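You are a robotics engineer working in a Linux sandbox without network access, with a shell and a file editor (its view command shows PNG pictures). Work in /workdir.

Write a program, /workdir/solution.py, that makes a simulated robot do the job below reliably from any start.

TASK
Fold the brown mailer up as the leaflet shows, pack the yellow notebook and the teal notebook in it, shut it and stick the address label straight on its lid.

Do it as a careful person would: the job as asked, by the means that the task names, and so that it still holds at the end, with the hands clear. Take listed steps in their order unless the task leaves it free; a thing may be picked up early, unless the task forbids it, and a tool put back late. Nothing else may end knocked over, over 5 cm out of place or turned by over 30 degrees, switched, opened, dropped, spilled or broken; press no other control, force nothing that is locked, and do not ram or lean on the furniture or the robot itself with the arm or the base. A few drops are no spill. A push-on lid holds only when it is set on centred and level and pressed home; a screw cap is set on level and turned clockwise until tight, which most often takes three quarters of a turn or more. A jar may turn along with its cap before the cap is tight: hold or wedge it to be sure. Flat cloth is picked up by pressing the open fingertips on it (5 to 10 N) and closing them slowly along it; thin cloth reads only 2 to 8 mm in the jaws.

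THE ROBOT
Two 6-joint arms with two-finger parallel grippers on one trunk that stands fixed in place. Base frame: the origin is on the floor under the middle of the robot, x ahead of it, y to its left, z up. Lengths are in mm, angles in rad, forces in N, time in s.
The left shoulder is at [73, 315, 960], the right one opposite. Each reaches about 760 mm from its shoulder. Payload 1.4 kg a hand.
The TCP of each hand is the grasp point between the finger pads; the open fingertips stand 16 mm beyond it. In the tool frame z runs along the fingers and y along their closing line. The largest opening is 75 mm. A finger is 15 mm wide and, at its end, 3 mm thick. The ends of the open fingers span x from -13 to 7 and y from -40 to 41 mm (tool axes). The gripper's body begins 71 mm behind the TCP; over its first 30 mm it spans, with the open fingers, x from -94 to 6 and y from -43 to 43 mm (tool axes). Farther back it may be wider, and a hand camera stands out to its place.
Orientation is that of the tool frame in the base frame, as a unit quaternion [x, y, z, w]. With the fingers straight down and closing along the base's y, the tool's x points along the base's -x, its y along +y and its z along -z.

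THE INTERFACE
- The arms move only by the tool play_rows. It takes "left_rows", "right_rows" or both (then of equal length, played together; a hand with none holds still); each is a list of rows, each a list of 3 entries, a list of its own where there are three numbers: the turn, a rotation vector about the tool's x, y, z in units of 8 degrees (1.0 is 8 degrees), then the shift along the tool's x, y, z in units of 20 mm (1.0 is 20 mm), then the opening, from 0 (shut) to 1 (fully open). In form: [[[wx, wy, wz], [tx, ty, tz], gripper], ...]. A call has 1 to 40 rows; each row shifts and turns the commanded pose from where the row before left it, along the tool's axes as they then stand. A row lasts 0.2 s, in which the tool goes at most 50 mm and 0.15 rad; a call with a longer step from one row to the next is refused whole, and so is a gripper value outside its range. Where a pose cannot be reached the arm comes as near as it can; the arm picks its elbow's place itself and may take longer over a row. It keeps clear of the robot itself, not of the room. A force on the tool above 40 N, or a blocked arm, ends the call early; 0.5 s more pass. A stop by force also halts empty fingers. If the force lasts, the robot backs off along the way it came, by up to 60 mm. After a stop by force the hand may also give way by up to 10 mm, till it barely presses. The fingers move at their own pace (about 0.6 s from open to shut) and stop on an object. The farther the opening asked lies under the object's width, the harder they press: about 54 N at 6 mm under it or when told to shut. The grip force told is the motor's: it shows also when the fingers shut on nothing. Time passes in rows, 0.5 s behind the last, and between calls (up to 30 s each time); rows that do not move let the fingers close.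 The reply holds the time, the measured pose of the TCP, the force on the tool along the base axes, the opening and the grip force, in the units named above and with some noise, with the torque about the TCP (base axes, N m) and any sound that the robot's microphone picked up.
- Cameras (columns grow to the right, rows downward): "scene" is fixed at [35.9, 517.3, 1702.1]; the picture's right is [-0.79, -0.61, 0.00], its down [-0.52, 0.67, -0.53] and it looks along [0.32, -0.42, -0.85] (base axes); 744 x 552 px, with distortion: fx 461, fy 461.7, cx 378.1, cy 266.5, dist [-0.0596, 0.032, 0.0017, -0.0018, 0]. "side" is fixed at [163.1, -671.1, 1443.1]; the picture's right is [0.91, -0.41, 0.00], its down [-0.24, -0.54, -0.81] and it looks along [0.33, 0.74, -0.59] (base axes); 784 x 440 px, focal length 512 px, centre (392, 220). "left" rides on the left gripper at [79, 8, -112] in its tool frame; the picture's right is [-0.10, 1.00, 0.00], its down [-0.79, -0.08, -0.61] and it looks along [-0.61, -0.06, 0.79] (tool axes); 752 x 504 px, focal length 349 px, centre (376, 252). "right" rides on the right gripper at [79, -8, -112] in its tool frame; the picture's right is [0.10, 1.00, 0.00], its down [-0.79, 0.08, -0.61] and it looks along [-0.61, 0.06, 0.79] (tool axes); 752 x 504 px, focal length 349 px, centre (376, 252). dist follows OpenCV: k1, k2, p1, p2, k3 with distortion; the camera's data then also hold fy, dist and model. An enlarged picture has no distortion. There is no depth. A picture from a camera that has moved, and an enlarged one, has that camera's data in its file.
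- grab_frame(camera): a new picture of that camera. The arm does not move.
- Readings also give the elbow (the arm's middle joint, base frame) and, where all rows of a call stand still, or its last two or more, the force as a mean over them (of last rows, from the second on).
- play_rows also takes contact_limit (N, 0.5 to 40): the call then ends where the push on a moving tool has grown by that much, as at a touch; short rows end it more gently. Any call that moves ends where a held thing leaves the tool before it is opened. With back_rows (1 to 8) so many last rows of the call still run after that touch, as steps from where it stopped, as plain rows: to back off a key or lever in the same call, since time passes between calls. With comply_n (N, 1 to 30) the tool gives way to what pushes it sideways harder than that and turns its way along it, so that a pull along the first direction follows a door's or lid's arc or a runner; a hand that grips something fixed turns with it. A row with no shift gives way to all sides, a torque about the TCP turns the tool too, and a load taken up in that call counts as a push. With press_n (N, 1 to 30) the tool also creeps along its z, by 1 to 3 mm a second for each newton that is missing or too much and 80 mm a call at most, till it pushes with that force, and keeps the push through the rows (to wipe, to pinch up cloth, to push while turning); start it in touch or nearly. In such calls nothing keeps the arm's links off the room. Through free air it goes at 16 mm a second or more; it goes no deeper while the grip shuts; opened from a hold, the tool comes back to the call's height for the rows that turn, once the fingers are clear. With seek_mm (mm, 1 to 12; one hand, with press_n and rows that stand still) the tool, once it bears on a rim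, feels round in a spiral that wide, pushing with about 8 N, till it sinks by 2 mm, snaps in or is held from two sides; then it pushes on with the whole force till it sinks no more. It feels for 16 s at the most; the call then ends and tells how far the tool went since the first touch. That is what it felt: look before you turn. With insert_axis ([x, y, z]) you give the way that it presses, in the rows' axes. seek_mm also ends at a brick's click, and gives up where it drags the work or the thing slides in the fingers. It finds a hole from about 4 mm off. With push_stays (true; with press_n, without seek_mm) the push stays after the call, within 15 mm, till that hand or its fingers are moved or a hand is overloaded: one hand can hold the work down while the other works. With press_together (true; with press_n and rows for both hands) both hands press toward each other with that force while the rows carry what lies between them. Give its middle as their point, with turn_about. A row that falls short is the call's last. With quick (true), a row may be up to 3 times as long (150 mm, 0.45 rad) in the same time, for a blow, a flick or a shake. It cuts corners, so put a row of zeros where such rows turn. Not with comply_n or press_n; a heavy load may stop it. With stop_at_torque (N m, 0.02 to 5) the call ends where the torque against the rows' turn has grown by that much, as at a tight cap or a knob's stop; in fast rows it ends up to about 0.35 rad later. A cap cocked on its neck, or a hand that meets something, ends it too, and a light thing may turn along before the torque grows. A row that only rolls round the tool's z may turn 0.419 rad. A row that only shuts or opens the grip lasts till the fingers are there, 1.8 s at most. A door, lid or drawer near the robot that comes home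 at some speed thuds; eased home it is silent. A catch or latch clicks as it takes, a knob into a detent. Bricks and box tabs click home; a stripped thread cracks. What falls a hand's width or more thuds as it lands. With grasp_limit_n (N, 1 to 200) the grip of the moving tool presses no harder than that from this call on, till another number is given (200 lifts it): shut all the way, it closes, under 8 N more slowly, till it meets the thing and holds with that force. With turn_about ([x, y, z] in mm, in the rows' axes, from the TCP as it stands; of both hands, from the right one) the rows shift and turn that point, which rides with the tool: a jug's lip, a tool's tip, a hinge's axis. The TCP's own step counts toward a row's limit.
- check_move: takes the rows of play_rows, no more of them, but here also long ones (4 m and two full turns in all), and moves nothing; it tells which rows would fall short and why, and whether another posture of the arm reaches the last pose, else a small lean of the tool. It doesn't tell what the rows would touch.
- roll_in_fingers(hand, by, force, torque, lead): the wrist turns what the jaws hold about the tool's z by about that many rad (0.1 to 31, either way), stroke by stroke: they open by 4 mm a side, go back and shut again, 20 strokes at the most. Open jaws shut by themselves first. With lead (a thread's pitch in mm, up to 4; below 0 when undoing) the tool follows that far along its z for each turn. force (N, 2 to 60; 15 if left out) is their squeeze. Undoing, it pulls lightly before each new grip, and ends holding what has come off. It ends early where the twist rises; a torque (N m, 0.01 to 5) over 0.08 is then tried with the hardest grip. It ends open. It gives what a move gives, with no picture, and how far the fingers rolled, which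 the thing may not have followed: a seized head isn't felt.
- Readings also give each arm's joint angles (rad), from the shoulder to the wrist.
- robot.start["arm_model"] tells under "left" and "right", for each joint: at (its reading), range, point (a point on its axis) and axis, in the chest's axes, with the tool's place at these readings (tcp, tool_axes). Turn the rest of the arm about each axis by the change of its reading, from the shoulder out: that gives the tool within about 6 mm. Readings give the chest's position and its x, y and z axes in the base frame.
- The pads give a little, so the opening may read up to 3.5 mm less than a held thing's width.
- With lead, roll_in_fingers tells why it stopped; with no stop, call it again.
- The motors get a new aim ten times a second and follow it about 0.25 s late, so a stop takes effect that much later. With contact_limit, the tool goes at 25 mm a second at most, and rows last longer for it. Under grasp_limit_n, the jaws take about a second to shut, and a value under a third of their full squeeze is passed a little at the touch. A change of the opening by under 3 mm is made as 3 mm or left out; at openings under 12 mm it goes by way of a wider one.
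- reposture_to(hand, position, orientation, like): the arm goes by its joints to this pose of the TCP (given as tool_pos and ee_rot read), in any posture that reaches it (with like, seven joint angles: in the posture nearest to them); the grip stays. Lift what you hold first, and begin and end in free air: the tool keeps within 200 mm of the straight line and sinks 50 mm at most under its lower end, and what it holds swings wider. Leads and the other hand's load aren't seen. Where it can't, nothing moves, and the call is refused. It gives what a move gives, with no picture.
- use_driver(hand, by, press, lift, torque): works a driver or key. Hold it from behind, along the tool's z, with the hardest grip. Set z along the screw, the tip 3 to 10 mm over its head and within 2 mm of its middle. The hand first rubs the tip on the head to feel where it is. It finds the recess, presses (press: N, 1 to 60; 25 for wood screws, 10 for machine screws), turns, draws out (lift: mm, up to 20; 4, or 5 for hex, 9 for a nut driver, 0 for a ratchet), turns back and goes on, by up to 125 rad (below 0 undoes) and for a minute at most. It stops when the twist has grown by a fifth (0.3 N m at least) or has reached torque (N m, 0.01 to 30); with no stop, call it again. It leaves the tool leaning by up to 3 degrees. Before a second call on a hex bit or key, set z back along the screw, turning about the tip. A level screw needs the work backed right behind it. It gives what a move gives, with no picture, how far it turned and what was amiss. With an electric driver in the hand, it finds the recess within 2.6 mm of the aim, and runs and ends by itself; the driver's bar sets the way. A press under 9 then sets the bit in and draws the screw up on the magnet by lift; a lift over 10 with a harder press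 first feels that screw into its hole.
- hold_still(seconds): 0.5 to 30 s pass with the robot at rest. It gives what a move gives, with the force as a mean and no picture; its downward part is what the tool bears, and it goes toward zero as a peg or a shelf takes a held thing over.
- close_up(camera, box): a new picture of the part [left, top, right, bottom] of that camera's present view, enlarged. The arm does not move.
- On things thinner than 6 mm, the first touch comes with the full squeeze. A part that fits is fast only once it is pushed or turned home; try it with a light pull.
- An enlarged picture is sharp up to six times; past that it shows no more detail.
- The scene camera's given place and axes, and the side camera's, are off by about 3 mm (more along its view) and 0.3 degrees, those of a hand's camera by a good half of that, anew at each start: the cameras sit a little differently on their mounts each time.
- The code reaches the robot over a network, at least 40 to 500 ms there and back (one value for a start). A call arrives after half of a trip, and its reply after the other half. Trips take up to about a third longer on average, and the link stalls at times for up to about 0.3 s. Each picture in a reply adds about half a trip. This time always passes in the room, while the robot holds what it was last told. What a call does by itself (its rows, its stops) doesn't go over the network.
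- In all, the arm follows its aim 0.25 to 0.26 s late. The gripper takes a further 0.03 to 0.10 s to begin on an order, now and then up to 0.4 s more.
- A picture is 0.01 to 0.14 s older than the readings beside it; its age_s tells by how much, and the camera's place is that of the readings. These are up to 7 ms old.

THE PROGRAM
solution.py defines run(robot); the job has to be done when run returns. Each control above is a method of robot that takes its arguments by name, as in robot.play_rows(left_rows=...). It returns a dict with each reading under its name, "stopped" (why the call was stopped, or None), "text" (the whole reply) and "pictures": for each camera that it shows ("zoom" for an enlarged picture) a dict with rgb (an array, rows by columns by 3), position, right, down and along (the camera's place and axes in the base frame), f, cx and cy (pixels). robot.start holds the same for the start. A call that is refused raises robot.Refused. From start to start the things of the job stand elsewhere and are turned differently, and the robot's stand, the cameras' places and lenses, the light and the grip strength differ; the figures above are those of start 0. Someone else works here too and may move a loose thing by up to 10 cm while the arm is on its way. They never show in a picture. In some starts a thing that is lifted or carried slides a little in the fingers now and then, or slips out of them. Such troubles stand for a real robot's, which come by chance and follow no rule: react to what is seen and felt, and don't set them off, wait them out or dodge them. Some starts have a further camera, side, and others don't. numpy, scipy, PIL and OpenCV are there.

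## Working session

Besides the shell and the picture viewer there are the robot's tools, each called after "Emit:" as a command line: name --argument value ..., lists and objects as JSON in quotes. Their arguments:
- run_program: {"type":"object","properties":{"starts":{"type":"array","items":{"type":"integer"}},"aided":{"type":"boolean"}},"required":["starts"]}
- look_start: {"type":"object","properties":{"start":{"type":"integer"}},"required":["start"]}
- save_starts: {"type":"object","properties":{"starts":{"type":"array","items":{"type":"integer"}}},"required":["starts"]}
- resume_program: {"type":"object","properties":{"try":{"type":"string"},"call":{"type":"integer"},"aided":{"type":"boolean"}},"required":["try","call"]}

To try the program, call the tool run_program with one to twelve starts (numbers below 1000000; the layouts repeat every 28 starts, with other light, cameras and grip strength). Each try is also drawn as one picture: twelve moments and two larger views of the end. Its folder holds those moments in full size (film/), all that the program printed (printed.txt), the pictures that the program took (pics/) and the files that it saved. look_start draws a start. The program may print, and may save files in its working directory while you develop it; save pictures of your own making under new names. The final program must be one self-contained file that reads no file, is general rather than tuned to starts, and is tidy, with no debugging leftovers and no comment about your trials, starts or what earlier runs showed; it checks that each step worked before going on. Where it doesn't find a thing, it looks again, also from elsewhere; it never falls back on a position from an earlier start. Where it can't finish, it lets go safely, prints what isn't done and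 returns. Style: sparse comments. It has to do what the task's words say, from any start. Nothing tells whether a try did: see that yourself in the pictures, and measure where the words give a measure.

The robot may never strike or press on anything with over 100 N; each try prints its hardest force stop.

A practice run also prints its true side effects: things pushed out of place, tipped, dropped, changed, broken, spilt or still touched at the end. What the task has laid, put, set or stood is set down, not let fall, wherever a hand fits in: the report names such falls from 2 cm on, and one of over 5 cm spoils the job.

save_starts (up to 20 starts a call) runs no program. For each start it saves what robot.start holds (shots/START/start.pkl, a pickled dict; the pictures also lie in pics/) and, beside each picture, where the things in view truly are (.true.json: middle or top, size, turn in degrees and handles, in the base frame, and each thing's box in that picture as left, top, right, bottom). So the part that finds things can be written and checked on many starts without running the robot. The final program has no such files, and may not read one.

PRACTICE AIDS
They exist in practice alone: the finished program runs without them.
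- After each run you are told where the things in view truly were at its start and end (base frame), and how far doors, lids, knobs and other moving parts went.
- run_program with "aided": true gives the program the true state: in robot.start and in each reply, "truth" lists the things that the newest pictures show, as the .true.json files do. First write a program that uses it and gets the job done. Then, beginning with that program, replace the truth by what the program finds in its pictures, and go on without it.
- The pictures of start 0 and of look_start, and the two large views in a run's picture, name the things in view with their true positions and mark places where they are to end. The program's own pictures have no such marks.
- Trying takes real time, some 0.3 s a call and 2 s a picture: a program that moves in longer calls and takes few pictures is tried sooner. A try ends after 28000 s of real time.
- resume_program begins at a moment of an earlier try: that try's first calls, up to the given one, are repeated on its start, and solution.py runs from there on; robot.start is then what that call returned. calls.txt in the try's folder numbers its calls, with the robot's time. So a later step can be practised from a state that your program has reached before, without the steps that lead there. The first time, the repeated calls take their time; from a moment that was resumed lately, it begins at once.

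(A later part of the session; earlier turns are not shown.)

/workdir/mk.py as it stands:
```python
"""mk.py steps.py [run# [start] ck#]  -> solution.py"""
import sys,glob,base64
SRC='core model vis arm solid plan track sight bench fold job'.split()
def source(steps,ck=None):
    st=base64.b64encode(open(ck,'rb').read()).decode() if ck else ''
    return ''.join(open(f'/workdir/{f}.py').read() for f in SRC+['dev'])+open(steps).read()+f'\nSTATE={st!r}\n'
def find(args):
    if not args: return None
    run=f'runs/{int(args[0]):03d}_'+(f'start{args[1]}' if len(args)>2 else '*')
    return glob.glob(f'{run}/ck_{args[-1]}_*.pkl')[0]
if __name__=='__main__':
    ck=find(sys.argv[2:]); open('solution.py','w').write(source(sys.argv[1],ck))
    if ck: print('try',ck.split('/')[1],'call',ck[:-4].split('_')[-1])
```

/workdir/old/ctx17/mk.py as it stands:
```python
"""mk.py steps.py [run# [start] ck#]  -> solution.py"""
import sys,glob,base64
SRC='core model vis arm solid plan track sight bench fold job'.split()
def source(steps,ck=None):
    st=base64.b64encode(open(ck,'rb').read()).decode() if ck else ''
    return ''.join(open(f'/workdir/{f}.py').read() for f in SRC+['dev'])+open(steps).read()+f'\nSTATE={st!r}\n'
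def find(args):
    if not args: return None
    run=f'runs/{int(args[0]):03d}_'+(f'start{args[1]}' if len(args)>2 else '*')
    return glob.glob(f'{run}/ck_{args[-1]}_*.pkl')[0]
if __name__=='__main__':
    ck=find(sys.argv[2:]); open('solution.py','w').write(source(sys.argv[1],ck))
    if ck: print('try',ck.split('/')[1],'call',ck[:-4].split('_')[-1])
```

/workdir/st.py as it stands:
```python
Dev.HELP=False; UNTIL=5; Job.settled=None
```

```bash
cd /workdir && cat plan.py arm.py
```

```text
def optimise(score, lo, hi, tries, enough):
    """Random search for the best score within bounds."""
    lo, hi = np.array(lo, float), np.array(hi, float)
    best = (score((lo + hi) / 2), (lo + hi) / 2)
    for k in range(2 * tries):
        if best[0] >= enough:
            break
        if k < tries:
            x = lo + (hi - lo) * RANDOM.random(len(lo))
        else:
            x = np.clip(best[1] + (hi - lo) * RANDOM.normal(size=len(lo)) * 0.15 * (2.1 - k / tries), lo, hi)
        best = max(best, (score(x), x), key=lambda pair: pair[0])
    return best


class Mover(Rig):
    """A rig that knows what stands around it and finds free ways."""

    def __init__(self, robot):
        super().__init__(robot)
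        self.things = {'stand': STAND}
        self.floor, self.rim, self.depth = TABLE + 105, 0.0, 640.0  # bounds that hold until the table has been seen
        self.wall = max(445, corners(self.body('left'))[:, 1].max())

    def body(self, hand, q=None, opening=None):
        arm = self[hand]
        q = arm.q if q is None else q
        q = q + arm.sag(q)
        T = arm.true(q)
        return hand_solids(arm, T, arm.grip if opening is None else opening, q + arm.errors[:6], True) + [(s, T @ P) for s, P in arm.load]

    def around(self, hand):
        return sum(self.things.values(), []), self.body(other(hand))

    def room(self, hand, q, opening, around, far=30.0):
        parts, (things, mate) = self.body(hand, q, opening), around
        moving = parts[:17] + parts[20:]
        points = corners(moving)
        far = min(far, self.depth - points[:, 0].max(), self.wall - corners(parts)[:, 1].max(), points[:, 2].min() - self.floor)
        return min(far, gap(moving, things + mate, max(far, 1)), gap(parts[:13] + mate, parts[17:20], max(far, 1)))

    def way_to(self, hand, T, opening, margin=14.0, narrows=0.0):
        """Joint angles along a free way from here to T, or None; it may be as tight as its ends for a stretch of narrows."""
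        arm, around = self[hand], self.around(hand)
        ends = [arm.q, arm.joints_for(T)]
        near = [min(margin, self.room(hand, q, opening, around) - 1) for q in ends]
        reach = np.array([450, 400, 300, 200, 180, 100])

        def free(a, b):
            n = int(np.abs(b - a) @ reach / 22) + 1
            for k in sorted(range(1, n + 1), key=lambda k: -(k & -k)):
                q = a + (b - a) * k / n
                need = min([margin] + [m + max(0, np.abs(q - e) @ reach - narrows) / 12 for m, e in zip(near, ends)])
                if self.room(hand, q, opening, around, margin) < need:
                    return False
            return True

        if free(*ends):
            return ends
        trees = [[[q]] for q in ends]
        for k in range(700):
            mine, theirs = trees[k % 2], trees[1 - k % 2]
            way = mine[RANDOM.integers(len(mine))]
            lift = pose(None, (RANDOM.normal(size=3) * 0.5 + Z) * RANDOM.uniform(20, 150))
            q = arm.ik(lift @ arm.fk(way[-1]))[0] + RANDOM.normal(size=6) * RANDOM.choice([0, 20, 60]) / reach
            q = np.clip(q + (ends[1 - k % 2] - q) * RANDOM.random(6) * (k % 3 == 2), arm.LO + 0.1, arm.HI - 0.1)
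            if q[2] < 0.45 or abs(arm.fk(q)[1, 3]) > 500 or not free(way[-1], q):
                continue
            mine.append(way + [q])
            for rest in sorted(theirs, key=lambda w: np.abs(w[-1] - q) @ reach)[:3]:
                if free(q, rest[-1]):
                    way = (mine[-1] + rest[::-1])[::-1 if k % 2 else 1]
                    for i in range(len(way) - 2, 0, -1):
                        if free(way[i - 1], way[i + 1]):
                            del way[i]
                    return way

    def travel(self, hand, T, opening=None, rest=1, pace=1.0):
        arm = self[hand]
        opening = arm.grip if opening is None else opening
        widest = max(opening, arm.grip)
        way = self.way_to(hand, T, widest) or self.way_to(hand, T, widest, 12, 250) or self.way_to(hand, T, opening, 5, 250)
        if way is None:
            raise Stuck(f'the {hand} hand finds no free way')
        plan = []
        for a, b in zip(way, way[1:]):
            poses = [arm.fk(a + (b - a) * s) for s in np.linspace(0, 1, 9)]
            steps = [inv(A) @ B for A, B in zip(poses, poses[1:])]
            n = int(8 / pace * max(max(np.linalg.norm(D[:3, 3]) / 34, np.linalg.norm(rotvec(D[:3, :3])) / 0.12) for D in steps)) + 1
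            plan += [(a + (b - a) * min(k / n, 1), opening, np.zeros(3)) for k in range(1, n + 2)]
        arm.goal = T
        self.drive({hand: plan}, 4 if arm.rests < 2 else max(rest - 1, 1))
        shown = arm.fk(arm.q + arm.DRAG * arm.way)  # after a stop, the command shows only in where the arm comes to rest in free air
        off = np.linalg.norm((shown - arm.cmd)[:3, 3])
        if arm.rests < 3 or off > 6: print('resync', hand, arm.rests, (shown - arm.cmd)[:3, 3])  #DEV
        if off > 16 and arm.rests > 2:
            arm.rests = 0
            raise Stuck(f'the {hand} hand has met something on its way')
        arm.rests = 1 if off > 10 else arm.rests + 1
        arm.cmd = blend(arm.cmd, shown, 1 / arm.rests)
        if arm.rests < 3:
            self.drive({hand: plan[-1:]}, rest)

    def bodies(self, hand, station=None):
        """The arm as it truly stands at a station (or now), and as it is commanded there."""
        arm = self[hand]
        if station is None:
            return self.body(hand), hand_solids(arm, arm.cmd, arm.grip, whole=True)
        T, opening, push = station
        q = arm.joints_for(T)
        return self.body(hand, q, opening), hand_solids(arm, arm.command(q, push, 0), opening, whole=True)

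    def clearance(self, hand, station, mate, card, far=20.0):
        """The least of the room around the hand and its reach to spare (both about in mm)."""
        far = min(far, 100 * self[hand].slack(station[0]))
        if far < 0:
            return far - 30
        if station[2][2] < -3:
            far = min(far, apply(station[0], TIP)[0] - self.rim - 6)
        real, told = self.bodies(hand, station)
        things = [part for name, parts in self.things.items() if name != 'mailer' for part in parts]
        for first, second in ((real[:17] + real[20:], things + mate[0]), (told[:19], mate[1][:19]), (told[:17], STAND), (told[:13], told[17:20])):
            far = min(far, gap(first, second, max(far, 1)))
        far = min(far, 5 + 2 * gap(real[:17], card, max(far / 2 - 2.5, 1)))
        twist = np.linalg.norm(rotvec(real[8][1][:3, :3].T @ told[8][1][:3, :3]))
        return min(far, lowest(real[8:17]) - TABLE + 5, self.wall - corners(real)[:, 1].max(), 200 * (0.4 - twist))

    def fit(self, hand, make, best, spread):
        """make(*numbers) gives (station, the other arm, card to keep clear of) for moments of a move. Finds numbers near the best that leave room."""
        best, spread, top = np.array(best, float), np.array(spread, float), [-np.inf]

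        def score(x):
            cost, room = 3 * np.linalg.norm((x - best) / np.maximum(spread, 1e-9)), 20
            for moment in make(*x):
                room = min(room, self.clearance(hand, *moment, max(room, 1)))
                mark = min(room, 3 * room - 16) - cost
                if mark < top[0]:
                    break
            top[0] = max(top[0], mark)
            return mark

        for tries in (120, 400):
            top[0] = -np.inf
            mark, x = optimise(score, best - spread, best + spread, tries, 17.5)
            room = min(self.clearance(hand, *moment) for moment in make(*x))
            if not -5 < room <= 5:
                break
        print('fit', hand, x, round(room, 1))  #DEV
        return mark if room > 5 else -np.inf, x

    def choose(self, hand, make, best, spread):
        mark, x = self.fit(hand, make, best, spread)
        if mark == -np.inf:
            raise Stuck(f'there is no room for the {hand} hand')
        return x

    def either(self, make, best, spread, hands=HANDS):
        """Like choose, for a move of one hand alone; make gives (station, card). Parks the other hand and returns the better one too."""
        found = {}
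        for h in hands:
            mate = self.bodies(other(h), (self.home(other(h)), 1, 0 * Z))
            found[h] = self.fit(h, lambda *x: [(s, mate, card) for s, card in make(*x)], best, spread)
            if found[h][0] >= 17.5:
                break
        hand = max(found, key=lambda h: found[h][0])
        if found[hand][0] == -np.inf:
            raise Stuck('there is no room for a hand')
        self.park(other(hand))
        return hand, found[hand][1]

    def home(self, hand):
        return pose(aim([0.3, 0, -1], -X), [290, 370 * self[hand].s, 1010])

    def park(self, hand):
        if np.abs(self[hand].true() - self.home(hand)).max() > 15:
            self.travel(hand, self.home(hand))

    def clear(self):
        for hand in sorted(HANDS, key=lambda h: -self[h].true()[2, 3]):
            self.park(hand)


class Arm(Chain):
    """An arm with a model of how its true pose differs from its readings."""
    MASS = np.array([0, 1.47, 0.98, 0.47, 0.4, 0.65])
    CENTRES = np.array([[0, 0, 0], [20, 0, 132], [142, 0, 318], [285, 0, 270], [265, 0, 240], [262, 0, 175.]])
    FLEX = np.radians([0, 0.07, 0.08, 0.38, 0.9, 0])
    PLAY = np.radians([0.135, 0.02, 0, 0, 0, 0.035])
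    STIFF = np.array([80, 80, 80, 10, 10, 10.])
    DRAG = np.radians([0.17, 0.35, 0.25, 0.15, 0.2, 0.22])
    SIGMA = np.r_[np.radians([1.2, 1, 1, 2.5, 2.5, 2.5, 1.2, 1.2, 0.01]), 6, 6, 4, np.radians([0.15] * 3), 2, 2, 2]

    def __init__(self, hand, reading):
        super().__init__(hand)
        self.hand = hand
        self.errors = np.zeros(18)
        self.way = np.zeros(6)
        self.q = None
        self.update(reading)
        self.cmd, self.grip, self.push, self.lead = self.read.copy(), 1.0, np.zeros(3), np.zeros(6)
        self.goal, self.load, self.tip, self.rests = None, [], TIP, 20
        s = self.s
        self.mount = pose(aim([-0.6087, -0.0609 * s, 0.7911], [-0.0995 * s, 0.995, 0]), [79.1, 7.9 * s, -112.5])

    def update(self, reading):
        h = self.hand
        q = np.delete(reading[h + '_joint angles'], 2)
        self.read = self.fk(q)
        self.width = reading[h + '_gripper_width']
        if self.q is not None:
            self.way = np.clip(self.way + (q - self.q) / 0.003, -1, 1)
        self.q = q

    def sag(self, q):
        links = np.array(self.links(q))
        R, t = links[:, :3, :3], links[:, :3, 3]
        at = np.einsum('nij,nj->ni', R, self.points) + t
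        centres = np.einsum('nij,nj->ni', R, self.base + self.CENTRES) + t
        mass = np.cumsum(self.MASS[::-1])[::-1]
        moment = np.cumsum((centres * self.MASS[:, None])[::-1], 0)[::-1] - mass[:, None] * at
        return self.FLEX * 9.81e-3 * (np.cross(moment, -Z) * np.einsum('nij,nj->ni', R, self.axes)).sum(1)

    def stand(self, errors):
        return nudge(pose(None, self.base), errors[6:12]) @ pose(None, -self.base)

    def loaded(self):
        return self.q + self.sag(self.q) - self.PLAY * self.way

    def true(self, q=None, errors=None):
        """The tool's true pose for loaded joint angles (the present ones if none are given)."""
        e = self.errors if errors is None else errors
        return self.stand(e) @ self.fk((self.loaded() if q is None else q) + e[:6])

    def bent(self):
        """The tool's true pose while it bears on something."""
        return self.true(self.loaded() - self.FLEX * self.STIFF * (self.ik(self.cmd)[0] - self.q - self.DRAG * self.way))

    def camera(self, q=None, errors=None):
        return nudge(self.true(q, errors) @ self.mount, (self.errors if errors is None else errors)[12:])

    def joints_for(self, T):
        q = self.ik(inv(self.stand(self.errors)) @ T)[0] - self.errors[:6]
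        return q - self.sag(q)

    def command(self, q, push, lead):
        """The pose to command so that the joints come to q while the fingertips push with a force."""
        q = q + self.DRAG * lead
        if push.any():
            links = self.links(q)
            tip = apply(links[-1] @ self.tool, self.tip)
            torque = [np.cross(T[:3, :3] @ a, tip - apply(T, p)) @ push / 1000 for T, a, p in zip(links, self.axes, self.points)]
            q = q + (1 / self.STIFF + self.FLEX) * torque
        return self.fk(q)

    def slack(self, T):
        T = inv(self.stand(self.errors)) @ T
        q, over = self.ik(T)
        q = q - self.errors[:6]
        return min(np.min(q - self.LO), np.min(self.HI - q), q[2] - 0.55, -over / 100 + 0.5)


class Rig:
    """Moves both arms along paths of true poses."""

    def __init__(self, robot):
        self.robot, self.reply, self.clicks = robot, robot.start, 0
        self.arms = {h: Arm(h, robot.start) for h in HANDS}

    def __getitem__(self, hand):
        return self.arms[hand]

    def send(self, aims, **options):
        """aims: per hand, one (commanded pose, opening) for each row."""
        while all(aims.values()):
            aims, rows = self.spaced(aims), {}
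            for h, seq in aims.items():
                arm, rows[h + '_rows'] = self[h], []
                for T, g in seq[:40]:
                    D = inv(arm.cmd) @ T
                    rows[h + '_rows'].append([(rotvec(D[:3, :3]) / np.radians(8)).tolist(), (D[:3, 3] / 20).tolist(), float(g)])
                    arm.cmd, arm.grip = T, g
            idle = {h: arm.read for h, arm in self.arms.items() if h not in aims}
            self.take(self.robot.play_rows(**rows, **options))
            stop = self.reply['stopped']
            for h in aims:
                if f'{h} hand out of reach' in self.reply['text']:
                    self[h].rests = 0
            if not stop:
                aims = {h: seq[40:] for h, seq in aims.items()}
                continue
            told = {h: (arm.cmd, arm.grip) for h, arm in self.arms.items()}  # a stop sets both hands' commands to where they are
            for h, arm in self.arms.items():
                arm.cmd, arm.rests = idle.get(h, arm.read).copy(), 0 if h in aims else min(arm.rests, 2)
            row = re.search(r'row (\d+)', stop)
            if row and 'left the tool' in stop and not any(arm.load for arm in self.arms.values()):
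                rest = {h: seq[min(int(row[1]), len(seq)) - 1:] for h, seq in aims.items()}
                aims = {h: rest.get(h, [told[h]] * max(map(len, rest.values()))) for h in HANDS}
                continue
            for arm in self.arms.values():
                arm.goal, arm.push = None, np.zeros(3)
            raise Stuck(stop)

    def spaced(self, aims):
        """The aims with more rows put in where a step is too long."""
        out, last = {h: [] for h in aims}, {h: self[h].cmd for h in aims}
        for row in zip(*aims.values()):
            steps = [inv(last[h]) @ T for h, (T, _) in zip(aims, row)]
            length = max(max(np.linalg.norm(D[:3, 3]) / 48, np.linalg.norm(rotvec(D[:3, :3])) / 0.145) for D in steps)
            n = 1 if length < 1 else int(1.6 * length) + 1
            for h, (T, opening) in zip(aims, row):
                out[h] += [(blend(last[h], T, k / n), opening) for k in range(1, n + 1)]
                last[h] = T
        return out

    def take(self, reply):
        self.reply = reply
        self.clicks += str(reply.get('heard')).count('click')
        for arm in self.arms.values():
            arm.update(reply)

    def drive(self, plans, rest=0, **options):
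        """plans: per hand, one (joint angles, opening, push) for each row."""
        aims = {}
        for h, plan in plans.items():
            arm, aims[h] = self[h], []
            before = arm.q
            for q, opening, push in plan:
                arm.lead = np.clip(arm.lead + (q - before) / 0.003, -1, 1)
                aims[h].append((arm.command(q, push, arm.lead), opening))
                before, arm.push = q, push
            aims[h] += aims[h][-1:] * rest
        self.send(aims, **options)

    def follow(self, paths, step=12.0, turn=0.1, rest=0, **options):
        """paths: per hand, equally many stations (true pose[, opening[, push]]); the way between them is straight."""
        now = {h: (self[h].true() if self[h].goal is None else self[h].goal, self[h].grip, self[h].push) for h in paths}
        plans = {h: [] for h in paths}
        for stations in zip(*paths.values()):
            goal = {}
            for h, s in zip(paths, stations):
                s = (s if isinstance(s, tuple) else (s,)) + (None, None)
                goal[h] = tuple(old if new is None else np.asarray(new, float) for old, new in zip(now[h], s))
            n = 1
            for h in paths:
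                D = inv(now[h][0]) @ goal[h][0]
                n = max(n, np.linalg.norm(D[:3, 3]) / step, np.linalg.norm(rotvec(D[:3, :3])) / turn,
                        np.linalg.norm((goal[h][2] - now[h][2]) / [1.4, 1.4, 3.5]))
            n = int(np.ceil(n - 1e-3))
            for h in paths:
                (A, ga, fa), (B, gb, fb) = now[h], goal[h]
                plans[h] += [(self[h].joints_for(blend(A, B, s)), ga + (gb - ga) * s, fa + (fb - fa) * s) for s in np.arange(1, n + 1) / n]
            now = goal
        for h in paths:
            self[h].goal = now[h][0]
        self.drive(plans, rest, **options)

    def go(self, hand, *stations, **options):
        self.follow({hand: stations}, **options)

    def jaws(self, hand, opening, **options):
        self.send({hand: [(self[hand].cmd, opening)]}, **options)

    def wait(self, seconds):
        self.take(self.robot.hold_still(seconds=seconds))
```

```bash
cd /workdir && echo "Dev.HELP=False" > st.py && python mk.py st.py && cat dryall.sh dsum.sh n.sh && time bash dryall.sh "10,18" "21,26" && bash dsum.sh 200 | grep -E '####|!!|STUCK|Trace|Error|Trying'
```

```text
cd /workdir
(TB=1 Q=1 python off.py "$1" $3 > /tmp/d0.txt 2>&1 &
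TB=1 Q=1 python off.py "$2" $3 > /tmp/d1.txt 2>&1 ; wait)
cat /tmp/d0.txt /tmp/d1.txt | grep -v '^== .* 0 #' | grep -v -- '-> None' | sed -E "s/'(left|right) table': -1\.[0-9],? ?//; s/'(left|right) slack': -?[0-9]\.[0-9],? ?//g" | grep -v '!! {}' | cut -c1-${1:-230}
# n.sh run start [width]
python3 - /workdir/runs/0$1_start$2/notes.txt ${3:-190} <<'P'
import sys,re
last=None
for l in open(sys.argv[1]):
    l=re.sub(r' t=\d+','',l.rstrip()); m=re.search(r'B=\([^)]*\)',l)
    if m:
        if m[0]==last: l=l.replace(m[0],'')
        last=m[0]
    print(re.sub(r' +',' ',l).replace('[ ','[')[:int(sys.argv[2])])
P
######## 10
    end !! {'right slack': -15.4}
    pinched 3 !! {'right table': -2.7}
    pinched 0.0 !! {'left table': -2.8}
######## 18
    pinched 3 !! {'right table': -2.2}
    pinched 0.1 !! {'left table': -2.3}
######## 21
    pinched 3 !! {'right table': -2.0}
    ridge !! {'cmd stand': -3.7}
    pinched 0.0 !! {'left table': -2.6}
######## 26
    under !! {'cmd stand': -0.4, 'left stand': -2.7}
    pinched 3 !! {'right table': -2.2}
    pinched 0.1 !! {'left table': -2.4}
real	5m35.191s
user	10m9.061s
sys	0m5.030s
```

Emit:
run_program --starts '[41,46,54,38,29,31]' --aided true

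```text
start 41: the program ran to its end; ended at 1446 s after 525 calls; force stops 0; side effects: none; picture: runs/074_start41/film.png
truly, at the start (base frame, mm): brown mailer middle [544.0, -162.0, 761.0], turned 109.0 degrees; yellow notebook middle [426.0, 253.0, 815.0], turned 180.0 degrees; brown mailer inside top [540.0, -163.0, 763.0], turned 109.0 degrees; teal notebook middle [421.0, 197.0, 815.0], turned 180.0 degrees; address label middle [545.0, -441.0, 835.0], turned -120.0 degrees; sample holder middle [423.0, 225.0, 776.0], turned -95.0 degrees; brown mailer right lid wing middle [345.0, -121.0, 761.0], turned to 0.0 degrees (shut 90.0, open 0.0); brown mailer right back ear middle [422.0, -75.0, 761.0], turned to 0.0 degrees (shut 90.0, open 0.0); brown mailer right inner wall middle [485.0, 5.0, 761.0], turned to 0.0 degrees (shut 90.0, open 0.0); brown mailer right wall top middle [494.0, -20.0, 761.0], turned to 0.0 degrees (shut 90.0, open 0.0); brown mailer left lid wing middle [414.0, -318.0, 761.0], turned to 0.0 degrees (shut 90.0, open 0.0); brown mailer tuck flap middle [305.0, -246.0, 761.0], turned to -0.0 degrees (shut 90.0, open 0.0); brown mailer right outer wall middle [503.0, -46.0, 761.0], turned to 0.0 degrees (shut 90.0, open 0.0); brown mailer lid middle [382.0, -219.0, 761.0], turned to 0.0 degrees (shut 90.0, open 0.0); brown mailer back wall middle [462.0, -190.0, 761.0], turned to 0.0 degrees (shut 90.0, open 0.0); brown mailer right front ear middle [583.0, -18.0, 761.0], turned to -0.0 degrees (shut 90.0, open 0.0)
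truly, at the end (base frame, mm): brown mailer middle [403.0, -22.0, 761.0], turned -92.0 degrees; yellow notebook middle [417.0, -31.0, 774.0], turned -2.0 degrees; brown mailer inside top [407.0, -22.0, 763.0], turned -92.0 degrees; teal notebook middle [417.0, -24.0, 767.0], turned -2.0 degrees; address label middle [402.0, -21.0, 809.0], turned -92.0 degrees; sample holder middle [422.0, 226.0, 776.0], turned -99.0 degrees; brown mailer right wall top middle [400.0, -117.0, 810.0], turned to 85.0 degrees (shut 90.0, open 0.0); brown mailer right front ear middle [365.0, -115.0, 785.0], turned to 89.5 degrees (shut 90.0, open 0.0); brown mailer right outer wall middle [400.0, -120.0, 786.0], turned to 89.4 degrees (shut 90.0, open 0.0); brown mailer right inner wall middle [400.0, -113.0, 787.0], turned to 94.1 degrees (shut 90.0, open 0.0); brown mailer right lid wing middle [399.0, -108.0, 790.0], turned to 91.6 degrees (shut 90.0, open 0.0); brown mailer right back ear middle [435.0, -118.0, 784.0], turned to 89.6 degrees (shut 90.0, open 0.0); label feeder middle [580.0, -461.0, 797.0], turned -120.0 degrees; brown mailer left wall top middle [407.0, 74.0, 810.0], turned to 79.7 degrees (shut 90.0, open 0.0); brown mailer left front ear middle [371.0, 75.0, 785.0], turned to 89.5 degrees (shut 90.0, open 0.0); brown mailer left outer wall middle [407.0, 77.0, 786.0], turned to 89.5 degrees (shut 90.0, open 0.0)
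truly, parts that move: brown mailer right lid wing turns from 90 (shut) to 0 (open) degrees: 0 at the start, -1.2 to 153.7 on the way, 91.6 at the end; brown mailer right back ear turns from 90 (shut) to 0 (open) degrees: 0 at the start, -31.2 to 145.6 on the way, 89.6 at the end; brown mailer right inner wall turns from 90 (shut) to 0 (open) degrees: 0 at the start, -0.1 to 110 on the way, 94.1 at the end; brown mailer right wall top turns from 90 (shut) to 0 (open) degrees: 0 at the start, 0 to 98.2 on the way, 85 at the end; brown mailer left lid wing turns from 90 (shut) to 0 (open) degrees: 0 at the start, 0 to 154.5 on the way, 92 at the end; brown mailer tuck flap turns from 90 (shut) to 0 (open) degrees: -0 at the start, -0 to 138.8 on the way, 88.6 at the end; brown mailer right outer wall turns from 90 (shut) to 0 (open) degrees: 0 at the start, -0.1 to 90.6 on the way, 89.4 at the end; brown mailer lid turns from 90 (shut) to 0 (open) degrees: 0 at the start, -3.1 to 90.9 on the way, 90.9 at the end

start 46: the program ran to its end; ended at 1299 s after 505 calls; force stops 1, the hardest at 40 N; side effects: none; picture: runs/074_start46/film.png
truly, at the start (base frame, mm): brown mailer middle [458.0, 233.0, 761.0], turned -157.0 degrees; yellow notebook middle [471.0, 473.0, 815.0], turned 0.0 degrees; brown mailer inside top [460.0, 230.0, 763.0], turned -157.0 degrees; teal notebook middle [500.0, 425.0, 815.0], turned 0.0 degrees; address label middle [375.0, -206.0, 835.0], turned -108.0 degrees; brown mailer right back ear middle [379.0, 107.0, 761.0], turned to 0.0 degrees (shut 90.0, open 0.0); brown mailer right inner wall middle [296.0, 164.0, 761.0], turned to 0.0 degrees (shut 90.0, open 0.0); brown mailer right wall top middle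 [320.0, 175.0, 761.0], turned to 0.0 degrees (shut 90.0, open 0.0); brown mailer right lid wing middle [430.0, 32.0, 761.0], turned to 0.0 degrees (shut 90.0, open 0.0); brown mailer right outer wall middle [345.0, 186.0, 761.0], turned to 0.0 degrees (shut 90.0, open 0.0); brown mailer right front ear middle [312.0, 264.0, 761.0], turned to -0.0 degrees (shut 90.0, open 0.0); sample holder middle [485.0, 449.0, 776.0], turned -58.0 degrees; brown mailer front wall middle [425.0, 313.0, 761.0], turned to 0.0 degrees (shut 90.0, open 0.0); brown mailer left front ear middle [538.0, 359.0, 761.0], turned to -0.0 degrees (shut 90.0, open 0.0); brown mailer back wall middle [492.0, 153.0, 761.0], turned to -0.0 degrees (shut 90.0, open 0.0); brown mailer lid middle [525.0, 75.0, 761.0], turned to -0.0 degrees (shut 90.0, open 0.0)
truly, at the end (base frame, mm): brown mailer middle [410.0, 51.0, 761.0], turned -89.0 degrees; yellow notebook middle [471.0, 473.0, 815.0], turned 0.0 degrees; brown mailer inside top [414.0, 51.0, 763.0], turned -89.0 degrees; teal notebook middle [500.0, 425.0, 815.0], turned 0.0 degrees; address label middle [375.0, -206.0, 835.0], turned -108.0 degrees; brown mailer left lid wing middle [470.0, 156.0, 873.0], turned to 0.0 degrees (shut 90.0, open 0.0); brown mailer tuck flap middle [472.0, 52.0, 952.0], turned to 0.8 degrees (shut 90.0, open 0.0); brown mailer left inner wall middle [408.0, 155.0, 810.0], turned to 76.5 degrees (shut 90.0, open 0.0); brown mailer left wall top middle [408.0, 178.0, 803.0], turned to 42.6 degrees (shut 90.0, open 0.0); brown mailer right lid wing middle [474.0, -52.0, 873.0], turned to 0.0 degrees (shut 90.0, open 0.0); brown mailer right wall top middle [411.0, -44.0, 810.0], turned to 80.6 degrees (shut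 90.0, open 0.0); brown mailer right front ear middle [376.0, -45.0, 784.0], turned to 89.6 degrees (shut 90.0, open 0.0); brown mailer left front ear middle [373.0, 146.0, 784.0], turned to 88.1 degrees (shut 90.0, open 0.0); brown mailer lid middle [472.0, 52.0, 870.0], turned to -0.4 degrees (shut 90.0, open 0.0); brown mailer left outer wall middle [408.0, 164.0, 781.0], turned to 52.4 degrees (shut 90.0, open 0.0); brown mailer right outer wall middle [411.0, -48.0, 786.0], turned to 89.5 degrees (shut 90.0, open 0.0)
truly, parts that move: brown mailer right back ear turns from 90 (shut) to 0 (open) degrees: 0 at the start, -33.4 to 146.2 on the way, 89.5 at the end; brown mailer right inner wall turns from 90 (shut) to 0 (open) degrees: 0 at the start, -0.1 to 110.2 on the way, 98.4 at the end; brown mailer right wall top turns from 90 (shut) to 0 (open) degrees: 0 at the start, -0.2 to 98.2 on the way, 80.6 at the end; brown mailer right lid wing turns from 90 (shut) to 0 (open) degrees: 0 at the start, 0 to 0 on the way, 0 at the end; brown mailer right outer wall turns from 90 (shut) to 0 (open) degrees: 0 at the start, -0.1 to 90.7 on the way, 89.5 at the end; brown mailer right front ear turns from 90 (shut) to 0 (open) degrees: -0 at the start, -5.9 to 143.8 on the way, 89.6 at the end; brown mailer front wall turns from 90 (shut) to 0 (open) degrees: 0 at the start, 0 to 137.4 on the way, 91.1 at the end; brown mailer left front ear turns from 90 (shut) to 0 (open) degrees: -0 at the start, -5.9 to 150.7 on the way, 88.1 at the end

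start 54: the program ran to its end; ended at 2077 s after 704 calls; force stops 0; side effects: none; picture: runs/074_start54/film.png
truly, at the start (base frame, mm): brown mailer middle [468.0, -71.0, 761.0], turned -39.0 degrees; yellow notebook middle [450.0, 269.0, 815.0], turned 0.0 degrees; brown mailer inside top [470.0, -67.0, 763.0], turned -39.0 degrees; teal notebook middle [471.0, 218.0, 815.0], turned 0.0 degrees; address label middle [381.0, -324.0, 835.0], turned -61.0 degrees; brown mailer left front ear middle [319.0, -61.0, 761.0], turned to -0.0 degrees (shut 90.0, open 0.0); brown mailer front wall middle [414.0, -138.0, 761.0], turned to 0.0 degrees (shut 90.0, open 0.0); label feeder middle [417.0, -305.0, 797.0], turned -61.0 degrees; brown mailer left outer wall middle [372.0, 6.0, 761.0], turned to 0.0 degrees (shut 90.0, open 0.0); brown mailer left wall top middle [351.0, 23.0, 761.0], turned to 0.0 degrees (shut 90.0, open 0.0); brown mailer left inner wall middle [330.0, 40.0, 761.0], turned to 0.0 degrees (shut 90.0, open 0.0); brown mailer right front ear middle [510.0, -214.0, 761.0], turned to -0.0 degrees (shut 90.0, open 0.0); brown mailer left back ear middle [426.0, 73.0, 761.0], turned to 0.0 degrees (shut 90.0, open 0.0); brown mailer right outer wall middle [564.0, -147.0, 761.0], turned to 0.0 degrees (shut 90.0, open 0.0); brown mailer back wall middle [522.0, -3.0, 761.0], turned to -0.0 degrees (shut 90.0, open 0.0); sample holder middle [461.0, 244.0, 776.0], turned -67.0 degrees
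truly, at the end (base frame, mm): brown mailer middle [372.0, -102.0, 762.0], turned -122.0 degrees; yellow notebook middle [455.0, 288.0, 815.0], turned 87.0 degrees; brown mailer inside top [375.0, -105.0, 763.0], turned -122.0 degrees; teal notebook middle [470.0, 234.0, 815.0], turned 109.0 degrees; address label middle [381.0, -324.0, 835.0], turned -61.0 degrees; brown mailer right lid wing middle [364.0, -221.0, 873.0], turned to 0.0 degrees (shut 90.0, open 0.0); brown mailer tuck flap middle [412.0, -128.0, 951.0], turned to 0.5 degrees (shut 90.0, open 0.0); label feeder middle [417.0, -305.0, 797.0], turned -61.0 degrees; brown mailer lid middle [419.0, -132.0, 870.0], turned to 5.3 degrees (shut 90.0, open 0.0); brown mailer right wall top middle [321.0, -183.0, 810.0], turned to 88.3 degrees (shut 90.0, open 0.0); brown mailer right back ear middle [351.0, -202.0, 784.0], turned to 89.5 degrees (shut 90.0, open 0.0); brown mailer right outer wall middle [319.0, -186.0, 786.0], turned to 89.4 degrees (shut 90.0, open 0.0); brown mailer right inner wall middle [323.0, -180.0, 786.0], turned to 90.9 degrees (shut 90.0, open 0.0); brown mailer right front ear middle [292.0, -165.0, 784.0], turned to 89.6 degrees (shut 90.0, open 0.0); brown mailer back wall middle [424.0, -136.0, 786.0], turned to 90.3 degrees (shut 90.0, open 0.0); brown mailer left lid wing middle [475.0, -44.0, 873.0], turned to 0.1 degrees (shut 90.0, open 0.0)
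truly, parts that move: brown mailer left front ear turns from 90 (shut) to 0 (open) degrees: -0 at the start, -27.9 to 0.7 on the way, -12.6 at the end; brown mailer front wall turns from 90 (shut) to 0 (open) degrees: 0 at the start, 0 to 146.1 on the way, 91.5 at the end; brown mailer left outer wall turns from 90 (shut) to 0 (open) degrees: 0 at the start, -0.2 to 1.2 on the way, -0 at the end; brown mailer left wall top turns from 90 (shut) to 0 (open) degrees: 0 at the start, 0 to 0.9 on the way, 0.2 at the end; brown mailer left inner wall turns from 90 (shut) to 0 (open) degrees: 0 at the start, -0.2 to 0.7 on the way, 0 at the end; brown mailer right front ear turns from 90 (shut) to 0 (open) degrees: -0 at the start, -27.9 to 148.8 on the way, 89.6 at the end; brown mailer left back ear turns from 90 (shut) to 0 (open) degrees: 0 at the start, -29.6 to 0.1 on the way, -13.9 at the end; brown mailer right outer wall turns from 90 (shut) to 0 (open) degrees: 0 at the start, -0.1 to 90.6 on the way, 89.4 at the end

start 38: the program ran to its end; ended at 1625 s after 614 calls; force stops 0; side effects: none; picture: runs/074_start38/film.png
truly, at the start (base frame, mm): brown mailer middle [351.0, 180.0, 761.0], turned -70.0 degrees; yellow notebook middle [329.0, 475.0, 815.0], turned 180.0 degrees; brown mailer inside top [355.0, 182.0, 763.0], turned -70.0 degrees; teal notebook middle [309.0, 423.0, 815.0], turned 180.0 degrees; address label middle [291.0, -187.0, 835.0], turned -93.0 degrees; sample holder middle [319.0, 449.0, 776.0], turned -112.0 degrees; brown mailer right front ear middle [314.0, 36.0, 761.0], turned to -0.0 degrees (shut 90.0, open 0.0); brown mailer left inner wall middle [289.0, 346.0, 761.0], turned to 0.0 degrees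 (shut 90.0, open 0.0); brown mailer left wall top middle [299.0, 321.0, 761.0], turned to 0.0 degrees (shut 90.0, open 0.0); brown mailer left back ear middle [388.0, 325.0, 761.0], turned to 0.0 degrees (shut 90.0, open 0.0); brown mailer left outer wall middle [308.0, 295.0, 761.0], turned to 0.0 degrees (shut 90.0, open 0.0); brown mailer right wall top middle [403.0, 40.0, 761.0], turned to 0.0 degrees (shut 90.0, open 0.0); brown mailer right outer wall middle [394.0, 65.0, 761.0], turned to 0.0 degrees (shut 90.0, open 0.0); brown mailer right inner wall middle [413.0, 15.0, 761.0], turned to 0.0 degrees (shut 90.0, open 0.0); brown mailer front wall middle [270.0, 150.0, 761.0], turned to 0.0 degrees (shut 90.0, open 0.0); brown mailer left front ear middle [228.0, 265.0, 761.0], turned to -0.0 degrees (shut 90.0, open 0.0)
truly, at the end (base frame, mm): brown mailer middle [417.0, 66.0, 761.0], turned -89.0 degrees; yellow notebook middle [429.0, 57.0, 774.0], turned 2.0 degrees; brown mailer inside top [421.0, 66.0, 763.0], turned -89.0 degrees; teal notebook middle [430.0, 66.0, 767.0], turned 1.0 degrees; address label middle [414.0, 65.0, 809.0], turned -88.0 degrees; sample holder middle [318.0, 445.0, 776.0], turned -110.0 degrees; label feeder middle [332.0, -189.0, 797.0], turned -93.0 degrees; brown mailer left wall top middle [415.0, 162.0, 810.0], turned to 81.3 degrees (shut 90.0, open 0.0); brown mailer left front ear middle [380.0, 161.0, 785.0], turned to 89.5 degrees (shut 90.0, open 0.0); brown mailer left outer wall middle [415.0, 165.0, 786.0], turned to 89.5 degrees (shut 90.0, open 0.0); brown mailer left inner wall middle [415.0, 158.0, 787.0], turned to 97.7 degrees (shut 90.0, open 0.0); brown mailer left lid wing middle [414.0, 153.0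, 790.0], turned to 92.4 degrees (shut 90.0, open 0.0); brown mailer left back ear middle [450.0, 162.0, 784.0], turned to 89.6 degrees (shut 90.0, open 0.0); brown mailer front wall middle [354.0, 66.0, 785.0], turned to 89.1 degrees (shut 90.0, open 0.0); brown mailer tuck flap middle [357.0, 65.0, 784.0], turned to 88.7 degrees (shut 90.0, open 0.0); brown mailer lid middle [417.0, 66.0, 807.0], turned to 90.8 degrees (shut 90.0, open 0.0)
truly, parts that move: brown mailer right front ear turns from 90 (shut) to 0 (open) degrees: -0 at the start, -18.2 to 145.6 on the way, 89.5 at the end; brown mailer left inner wall turns from 90 (shut) to 0 (open) degrees: 0 at the start, -0.1 to 110.1 on the way, 97.7 at the end; brown mailer left wall top turns from 90 (shut) to 0 (open) degrees: 0 at the start, -0.1 to 98.6 on the way, 81.3 at the end; brown mailer left back ear turns from 90 (shut) to 0 (open) degrees: 0 at the start, -12 to 148.3 on the way, 89.6 at the end; brown mailer left outer wall turns from 90 (shut) to 0 (open) degrees: 0 at the start, -0.1 to 90.5 on the way, 89.5 at the end; brown mailer right wall top turns from 90 (shut) to 0 (open) degrees: 0 at the start, -0.1 to 98.1 on the way, 81.3 at the end; brown mailer right outer wall turns from 90 (shut) to 0 (open) degrees: 0 at the start, -0.1 to 90.7 on the way, 89.5 at the end; brown mailer right inner wall turns from 90 (shut) to 0 (open) degrees: 0 at the start, 0 to 107 on the way, 97.7 at the end

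start 29: the program ran to its end; ended at 1353 s after 509 calls; force stops 0; side effects: none; picture: runs/074_start29/film.png
truly, at the start (base frame, mm): brown mailer middle [531.0, -132.0, 761.0], turned 33.0 degrees; yellow notebook middle [559.0, 272.0, 815.0], turned -180.0 degrees; brown mailer inside top [528.0, -129.0, 763.0], turned 33.0 degrees; teal notebook middle [555.0, 216.0, 815.0], turned -180.0 degrees; address label middle [431.0, -350.0, 835.0], turned -124.0 degrees; brown mailer left back ear middle [381.0, -128.0, 761.0], turned to 0.0 degrees (shut 90.0, open 0.0); brown mailer tuck flap middle [392.0, 79.0, 761.0], turned to -0.0 degrees (shut 90.0, open 0.0); brown mailer left lid wing middle [348.0, -44.0, 761.0], turned to 0.0 degrees (shut 90.0, open 0.0); brown mailer left inner wall middle [383.0, -229.0, 761.0], turned to 0.0 degrees (shut 90.0, open 0.0); brown mailer left wall top middle [405.0, -214.0, 761.0], turned to 0.0 degrees (shut 90.0, open 0.0); brown mailer left outer wall middle [428.0, -199.0, 761.0], turned to 0.0 degrees (shut 90.0, open 0.0); brown mailer lid middle [437.0, 11.0, 761.0], turned to -0.0 degrees (shut 90.0, open 0.0); brown mailer back wall middle [483.0, -60.0, 761.0], turned to -0.0 degrees (shut 90.0, open 0.0); brown mailer left front ear middle [475.0, -271.0, 761.0], turned to -0.0 degrees (shut 90.0, open 0.0); label feeder middle [464.0, -372.0, 797.0], turned -124.0 degrees; brown mailer right lid wing middle [523.0, 70.0, 761.0], turned to 0.0 degrees (shut 90.0, open 0.0)
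truly, at the end (base frame, mm): brown mailer middle [402.0, -57.0, 761.0], turned -92.0 degrees; yellow notebook middle [416.0, -61.0, 774.0], turned -2.0 degrees; brown mailer inside top [406.0, -58.0, 763.0], turned -92.0 degrees; teal notebook middle [416.0, -61.0, 767.0], turned -2.0 degrees; address label middle [398.0, -55.0, 809.0], turned -92.0 degrees; label feeder middle [464.0, -372.0, 797.0], turned -124.0 degrees; brown mailer right wall top middle [399.0, -153.0, 810.0], turned to 80.5 degrees (shut 90.0, open 0.0); brown mailer right front ear middle [363.0, -151.0, 785.0], turned to 89.5 degrees (shut 90.0, open 0.0); brown mailer right outer wall middle [398.0, -156.0, 786.0], turned to 89.5 degrees (shut 90.0, open 0.0); brown mailer right inner wall middle [399.0, -149.0, 787.0], turned to 98.5 degrees (shut 90.0, open 0.0); brown mailer right lid wing middle [397.0, -144.0, 790.0], turned to 92.3 degrees (shut 90.0, open 0.0); brown mailer right back ear middle [433.0, -154.0, 784.0], turned to 89.6 degrees (shut 90.0, open 0.0); sample holder middle [557.0, 244.0, 776.0], turned -94.0 degrees; brown mailer lid middle [403.0, -57.0, 807.0], turned to 90.8 degrees (shut 90.0, open 0.0); brown mailer front wall middle [340.0, -55.0, 785.0], turned to 89.1 degrees (shut 90.0, open 0.0); brown mailer tuck flap middle [343.0, -55.0, 784.0], turned to 88.7 degrees (shut 90.0, open 0.0)
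truly, parts that move: brown mailer left back ear turns from 90 (shut) to 0 (open) degrees: 0 at the start, -27.9 to 149.6 on the way, 89.6 at the end; brown mailer tuck flap turns from 90 (shut) to 0 (open) degrees: -0 at the start, -0.3 to 144 on the way, 88.7 at the end; brown mailer left lid wing turns from 90 (shut) to 0 (open) degrees: 0 at the start, -0.2 to 155 on the way, 91.7 at the end; brown mailer left inner wall turns from 90 (shut) to 0 (open) degrees: 0 at the start, -0.1 to 110.3 on the way, 99.1 at the end; brown mailer left wall top turns from 90 (shut) to 0 (open) degrees: 0 at the start, 0 to 98.6 on the way, 80 at the end; brown mailer left outer wall turns from 90 (shut) to 0 (open) degrees: 0 at the start, -0.1 to 90.6 on the way, 89.5 at the end; brown mailer lid turns from 90 (shut) to 0 (open) degrees: -0 at the start, -3.7 to 90.8 on the way, 90.8 at the end; brown mailer back wall turns from 90 (shut) to 0 (open) degrees: -0 at the start, -0 to 146.6 on the way, 91.4 at the end

start 31: the program ran to its end; ended at 1529 s after 540 calls; force stops 0; side effects: none; picture: runs/074_start31/film.png
truly, at the start (base frame, mm): brown mailer middle [410.0, 1.0, 761.0], turned -128.0 degrees; yellow notebook middle [380.0, 295.0, 815.0], turned 0.0 degrees; brown mailer inside top [413.0, -2.0, 763.0], turned -128.0 degrees; teal notebook middle [385.0, 239.0, 815.0], turned 0.0 degrees; address label middle [408.0, -492.0, 835.0], turned -54.0 degrees; brown mailer front wall middle [342.0, 54.0, 761.0], turned to 0.0 degrees (shut 90.0, open 0.0); brown mailer left front ear middle [419.0, 150.0, 761.0], turned to -0.0 degrees (shut 90.0, open 0.0); sample holder middle [383.0, 267.0, 776.0], turned -85.0 degrees;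 brown mailer right inner wall middle [300.0, -138.0, 761.0], turned to 0.0 degrees (shut 90.0, open 0.0); brown mailer right wall top middle [316.0, -117.0, 761.0], turned to 0.0 degrees (shut 90.0, open 0.0); brown mailer right front ear middle [267.0, -42.0, 761.0], turned to -0.0 degrees (shut 90.0, open 0.0); brown mailer right outer wall middle [333.0, -95.0, 761.0], turned to 0.0 degrees (shut 90.0, open 0.0); brown mailer left outer wall middle [486.0, 97.0, 761.0], turned to 0.0 degrees (shut 90.0, open 0.0); brown mailer left wall top middle [503.0, 118.0, 761.0], turned to 0.0 degrees (shut 90.0, open 0.0); brown mailer right back ear middle [400.0, -148.0, 761.0], turned to 0.0 degrees (shut 90.0, open 0.0); brown mailer left inner wall middle [519.0, 139.0, 761.0], turned to 0.0 degrees (shut 90.0, open 0.0)
truly, at the end (base frame, mm): brown mailer middle [409.0, -70.0, 761.0], turned -91.0 degrees; yellow notebook middle [420.0, -85.0, 774.0], turned -2.0 degrees; brown mailer inside top [413.0, -70.0, 763.0], turned -91.0 degrees; teal notebook middle [422.0, -72.0, 767.0], turned -2.0 degrees; address label middle [408.0, -492.0, 835.0], turned -54.0 degrees; brown mailer lid middle [410.0, -70.0, 817.0], turned to 81.2 degrees (shut 90.0, open 0.0); brown mailer left wall top middle [411.0, 25.0, 810.0], turned to 84.9 degrees (shut 90.0, open 0.0); brown mailer left lid wing middle [407.0, 17.0, 801.0], turned to 88.2 degrees (shut 90.0, open 0.0); brown mailer tuck flap middle [349.0, -69.0, 805.0], turned to 96.7 degrees (shut 90.0, open 0.0); brown mailer left inner wall middle [411.0, 21.0, 787.0], turned to 94.2 degrees (shut 90.0, open 0.0); brown mailer left outer wall middle [411.0, 28.0, 786.0], turned to 89.4 degrees (shut 90.0, open 0.0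); brown mailer left front ear middle [376.0, 26.0, 785.0], turned to 89.5 degrees (shut 90.0, open 0.0); brown mailer front wall middle [346.0, -69.0, 785.0], turned to 89.3 degrees (shut 90.0, open 0.0); brown mailer left back ear middle [446.0, 24.0, 784.0], turned to 89.6 degrees (shut 90.0, open 0.0); brown mailer back wall middle [470.0, -72.0, 786.0], turned to 91.3 degrees (shut 90.0, open 0.0); brown mailer right lid wing middle [403.0, -158.0, 801.0], turned to 88.2 degrees (shut 90.0, open 0.0)
truly, parts that move: brown mailer front wall turns from 90 (shut) to 0 (open) degrees: 0 at the start, 0 to 142.2 on the way, 89.3 at the end; brown mailer left front ear turns from 90 (shut) to 0 (open) degrees: -0 at the start, -17.1 to 146.9 on the way, 89.5 at the end; brown mailer right inner wall turns from 90 (shut) to 0 (open) degrees: 0 at the start, -0.1 to 110.6 on the way, 96.5 at the end; brown mailer right wall top turns from 90 (shut) to 0 (open) degrees: 0 at the start, -0.1 to 97.6 on the way, 82.6 at the end; brown mailer right front ear turns from 90 (shut) to 0 (open) degrees: -0 at the start, -17.1 to 145.4 on the way, 89.5 at the end; brown mailer right outer wall turns from 90 (shut) to 0 (open) degrees: 0 at the start, -0.1 to 90.6 on the way, 89.5 at the end; brown mailer left outer wall turns from 90 (shut) to 0 (open) degrees: 0 at the start, -0.1 to 90.6 on the way, 89.4 at the end; brown mailer left wall top turns from 90 (shut) to 0 (open) degrees: 0 at the start, -0.1 to 98.4 on the way, 84.9 at the end
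```

```bash
cd /workdir; for s in 41 46 54 38 29 31; do echo "### $s"; grep -E 'Trying|STUCK|Not done' runs/074_start$s/notes.txt | cut -c1-160; grep -E '^== .* [1-4] #' runs/074_start$s/notes.txt | cut -c1-60; done
```

```text
### 41
### 46
Trying again to fold a side wall: the tabs have not clicked.
Trying again to fold a side wall: the tabs have not clicked.
Trying again to fold a side wall: the tabs have not clicked.
Trying again to fold a side wall: the tabs have not clicked.
Trying again to fold a side wall: stopped in row 4 (left hand): the force on the tool passed its limit at 40 N (the readings are from after the stop); the comma
STUCK could not fold a side wall
== fold a side wall 1 #351 t=892 real=1013 cpu=120
== fold a side wall 2 #391 t=1003 real=1142 cpu=145
== fold a side wall 3 #428 t=1088 real=1243 cpu=153
== fold a side wall 4 #468 t=1189 real=1356 cpu=169
### 54
Trying again to lift a side flap: stopped in row 9 (left hand): the arm was blocked (forearm on something outside); the commanded pose is now the measured one.
Trying again to lift a side flap: stopped in row 9 (left hand): the arm was blocked (forearm on something outside); the commanded pose is now the measured one.
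Trying again to lift a side flap: stopped in row 8 (left hand): the arm was blocked (forearm on something outside); the commanded pose is now the measured one.
Trying again to lift a side flap: stopped in row 9 (left hand): the arm was blocked (forearm on something outside); the commanded pose is now the measured one.
Trying again to lift a side flap: stopped in row 9 (left hand): the arm was blocked (forearm on something outside); the commanded pose is now the measured one.
STUCK could not lift a side flap
== lift a side flap 1 #284 t=862 real=939 cpu=121
== lift a side flap 2 #371 t=1091 real=1147 cpu=162
== lift a side flap 3 #476 t=1380 real=1402 cpu=215
== lift a side flap 4 #590 t=1733 real=1723 cpu=288
### 38
Trying again to find the things: the label is not in sight.
Trying again to lift a side flap: stopped in row 8 (left hand): the arm was blocked (forearm on something outside); the commanded pose is now the measured one.
== find the things 1 #80 t=172 real=146 cpu=27
== lift a side flap 1 #349 t=906 real=974 cpu=102
== fold a wing of the lid 1 #507 t=1336 real=1436 cpu=144
### 29
### 31
Trying again to stick the label on: there is no room to take the label.
Trying again to stick the label on: there is no room to take the label.
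Trying again to stick the label on: there is no room to take the label.
Trying again to stick the label on: there is no room to take the label.
Trying again to stick the label on: there is no room to take the label.
STUCK could not stick the label on
== fold a wing of the lid 1 #414 t=1136 real=1265 cpu=107
== stick the label on 1 #489 t=1372 real=1493 cpu=133
== stick the label on 2 #502 t=1410 real=1525 cpu=145
== stick the label on 3 #515 t=1450 real=1557 cpu=158
== stick the label on 4 #527 t=1487 real=1588 cpu=170
```

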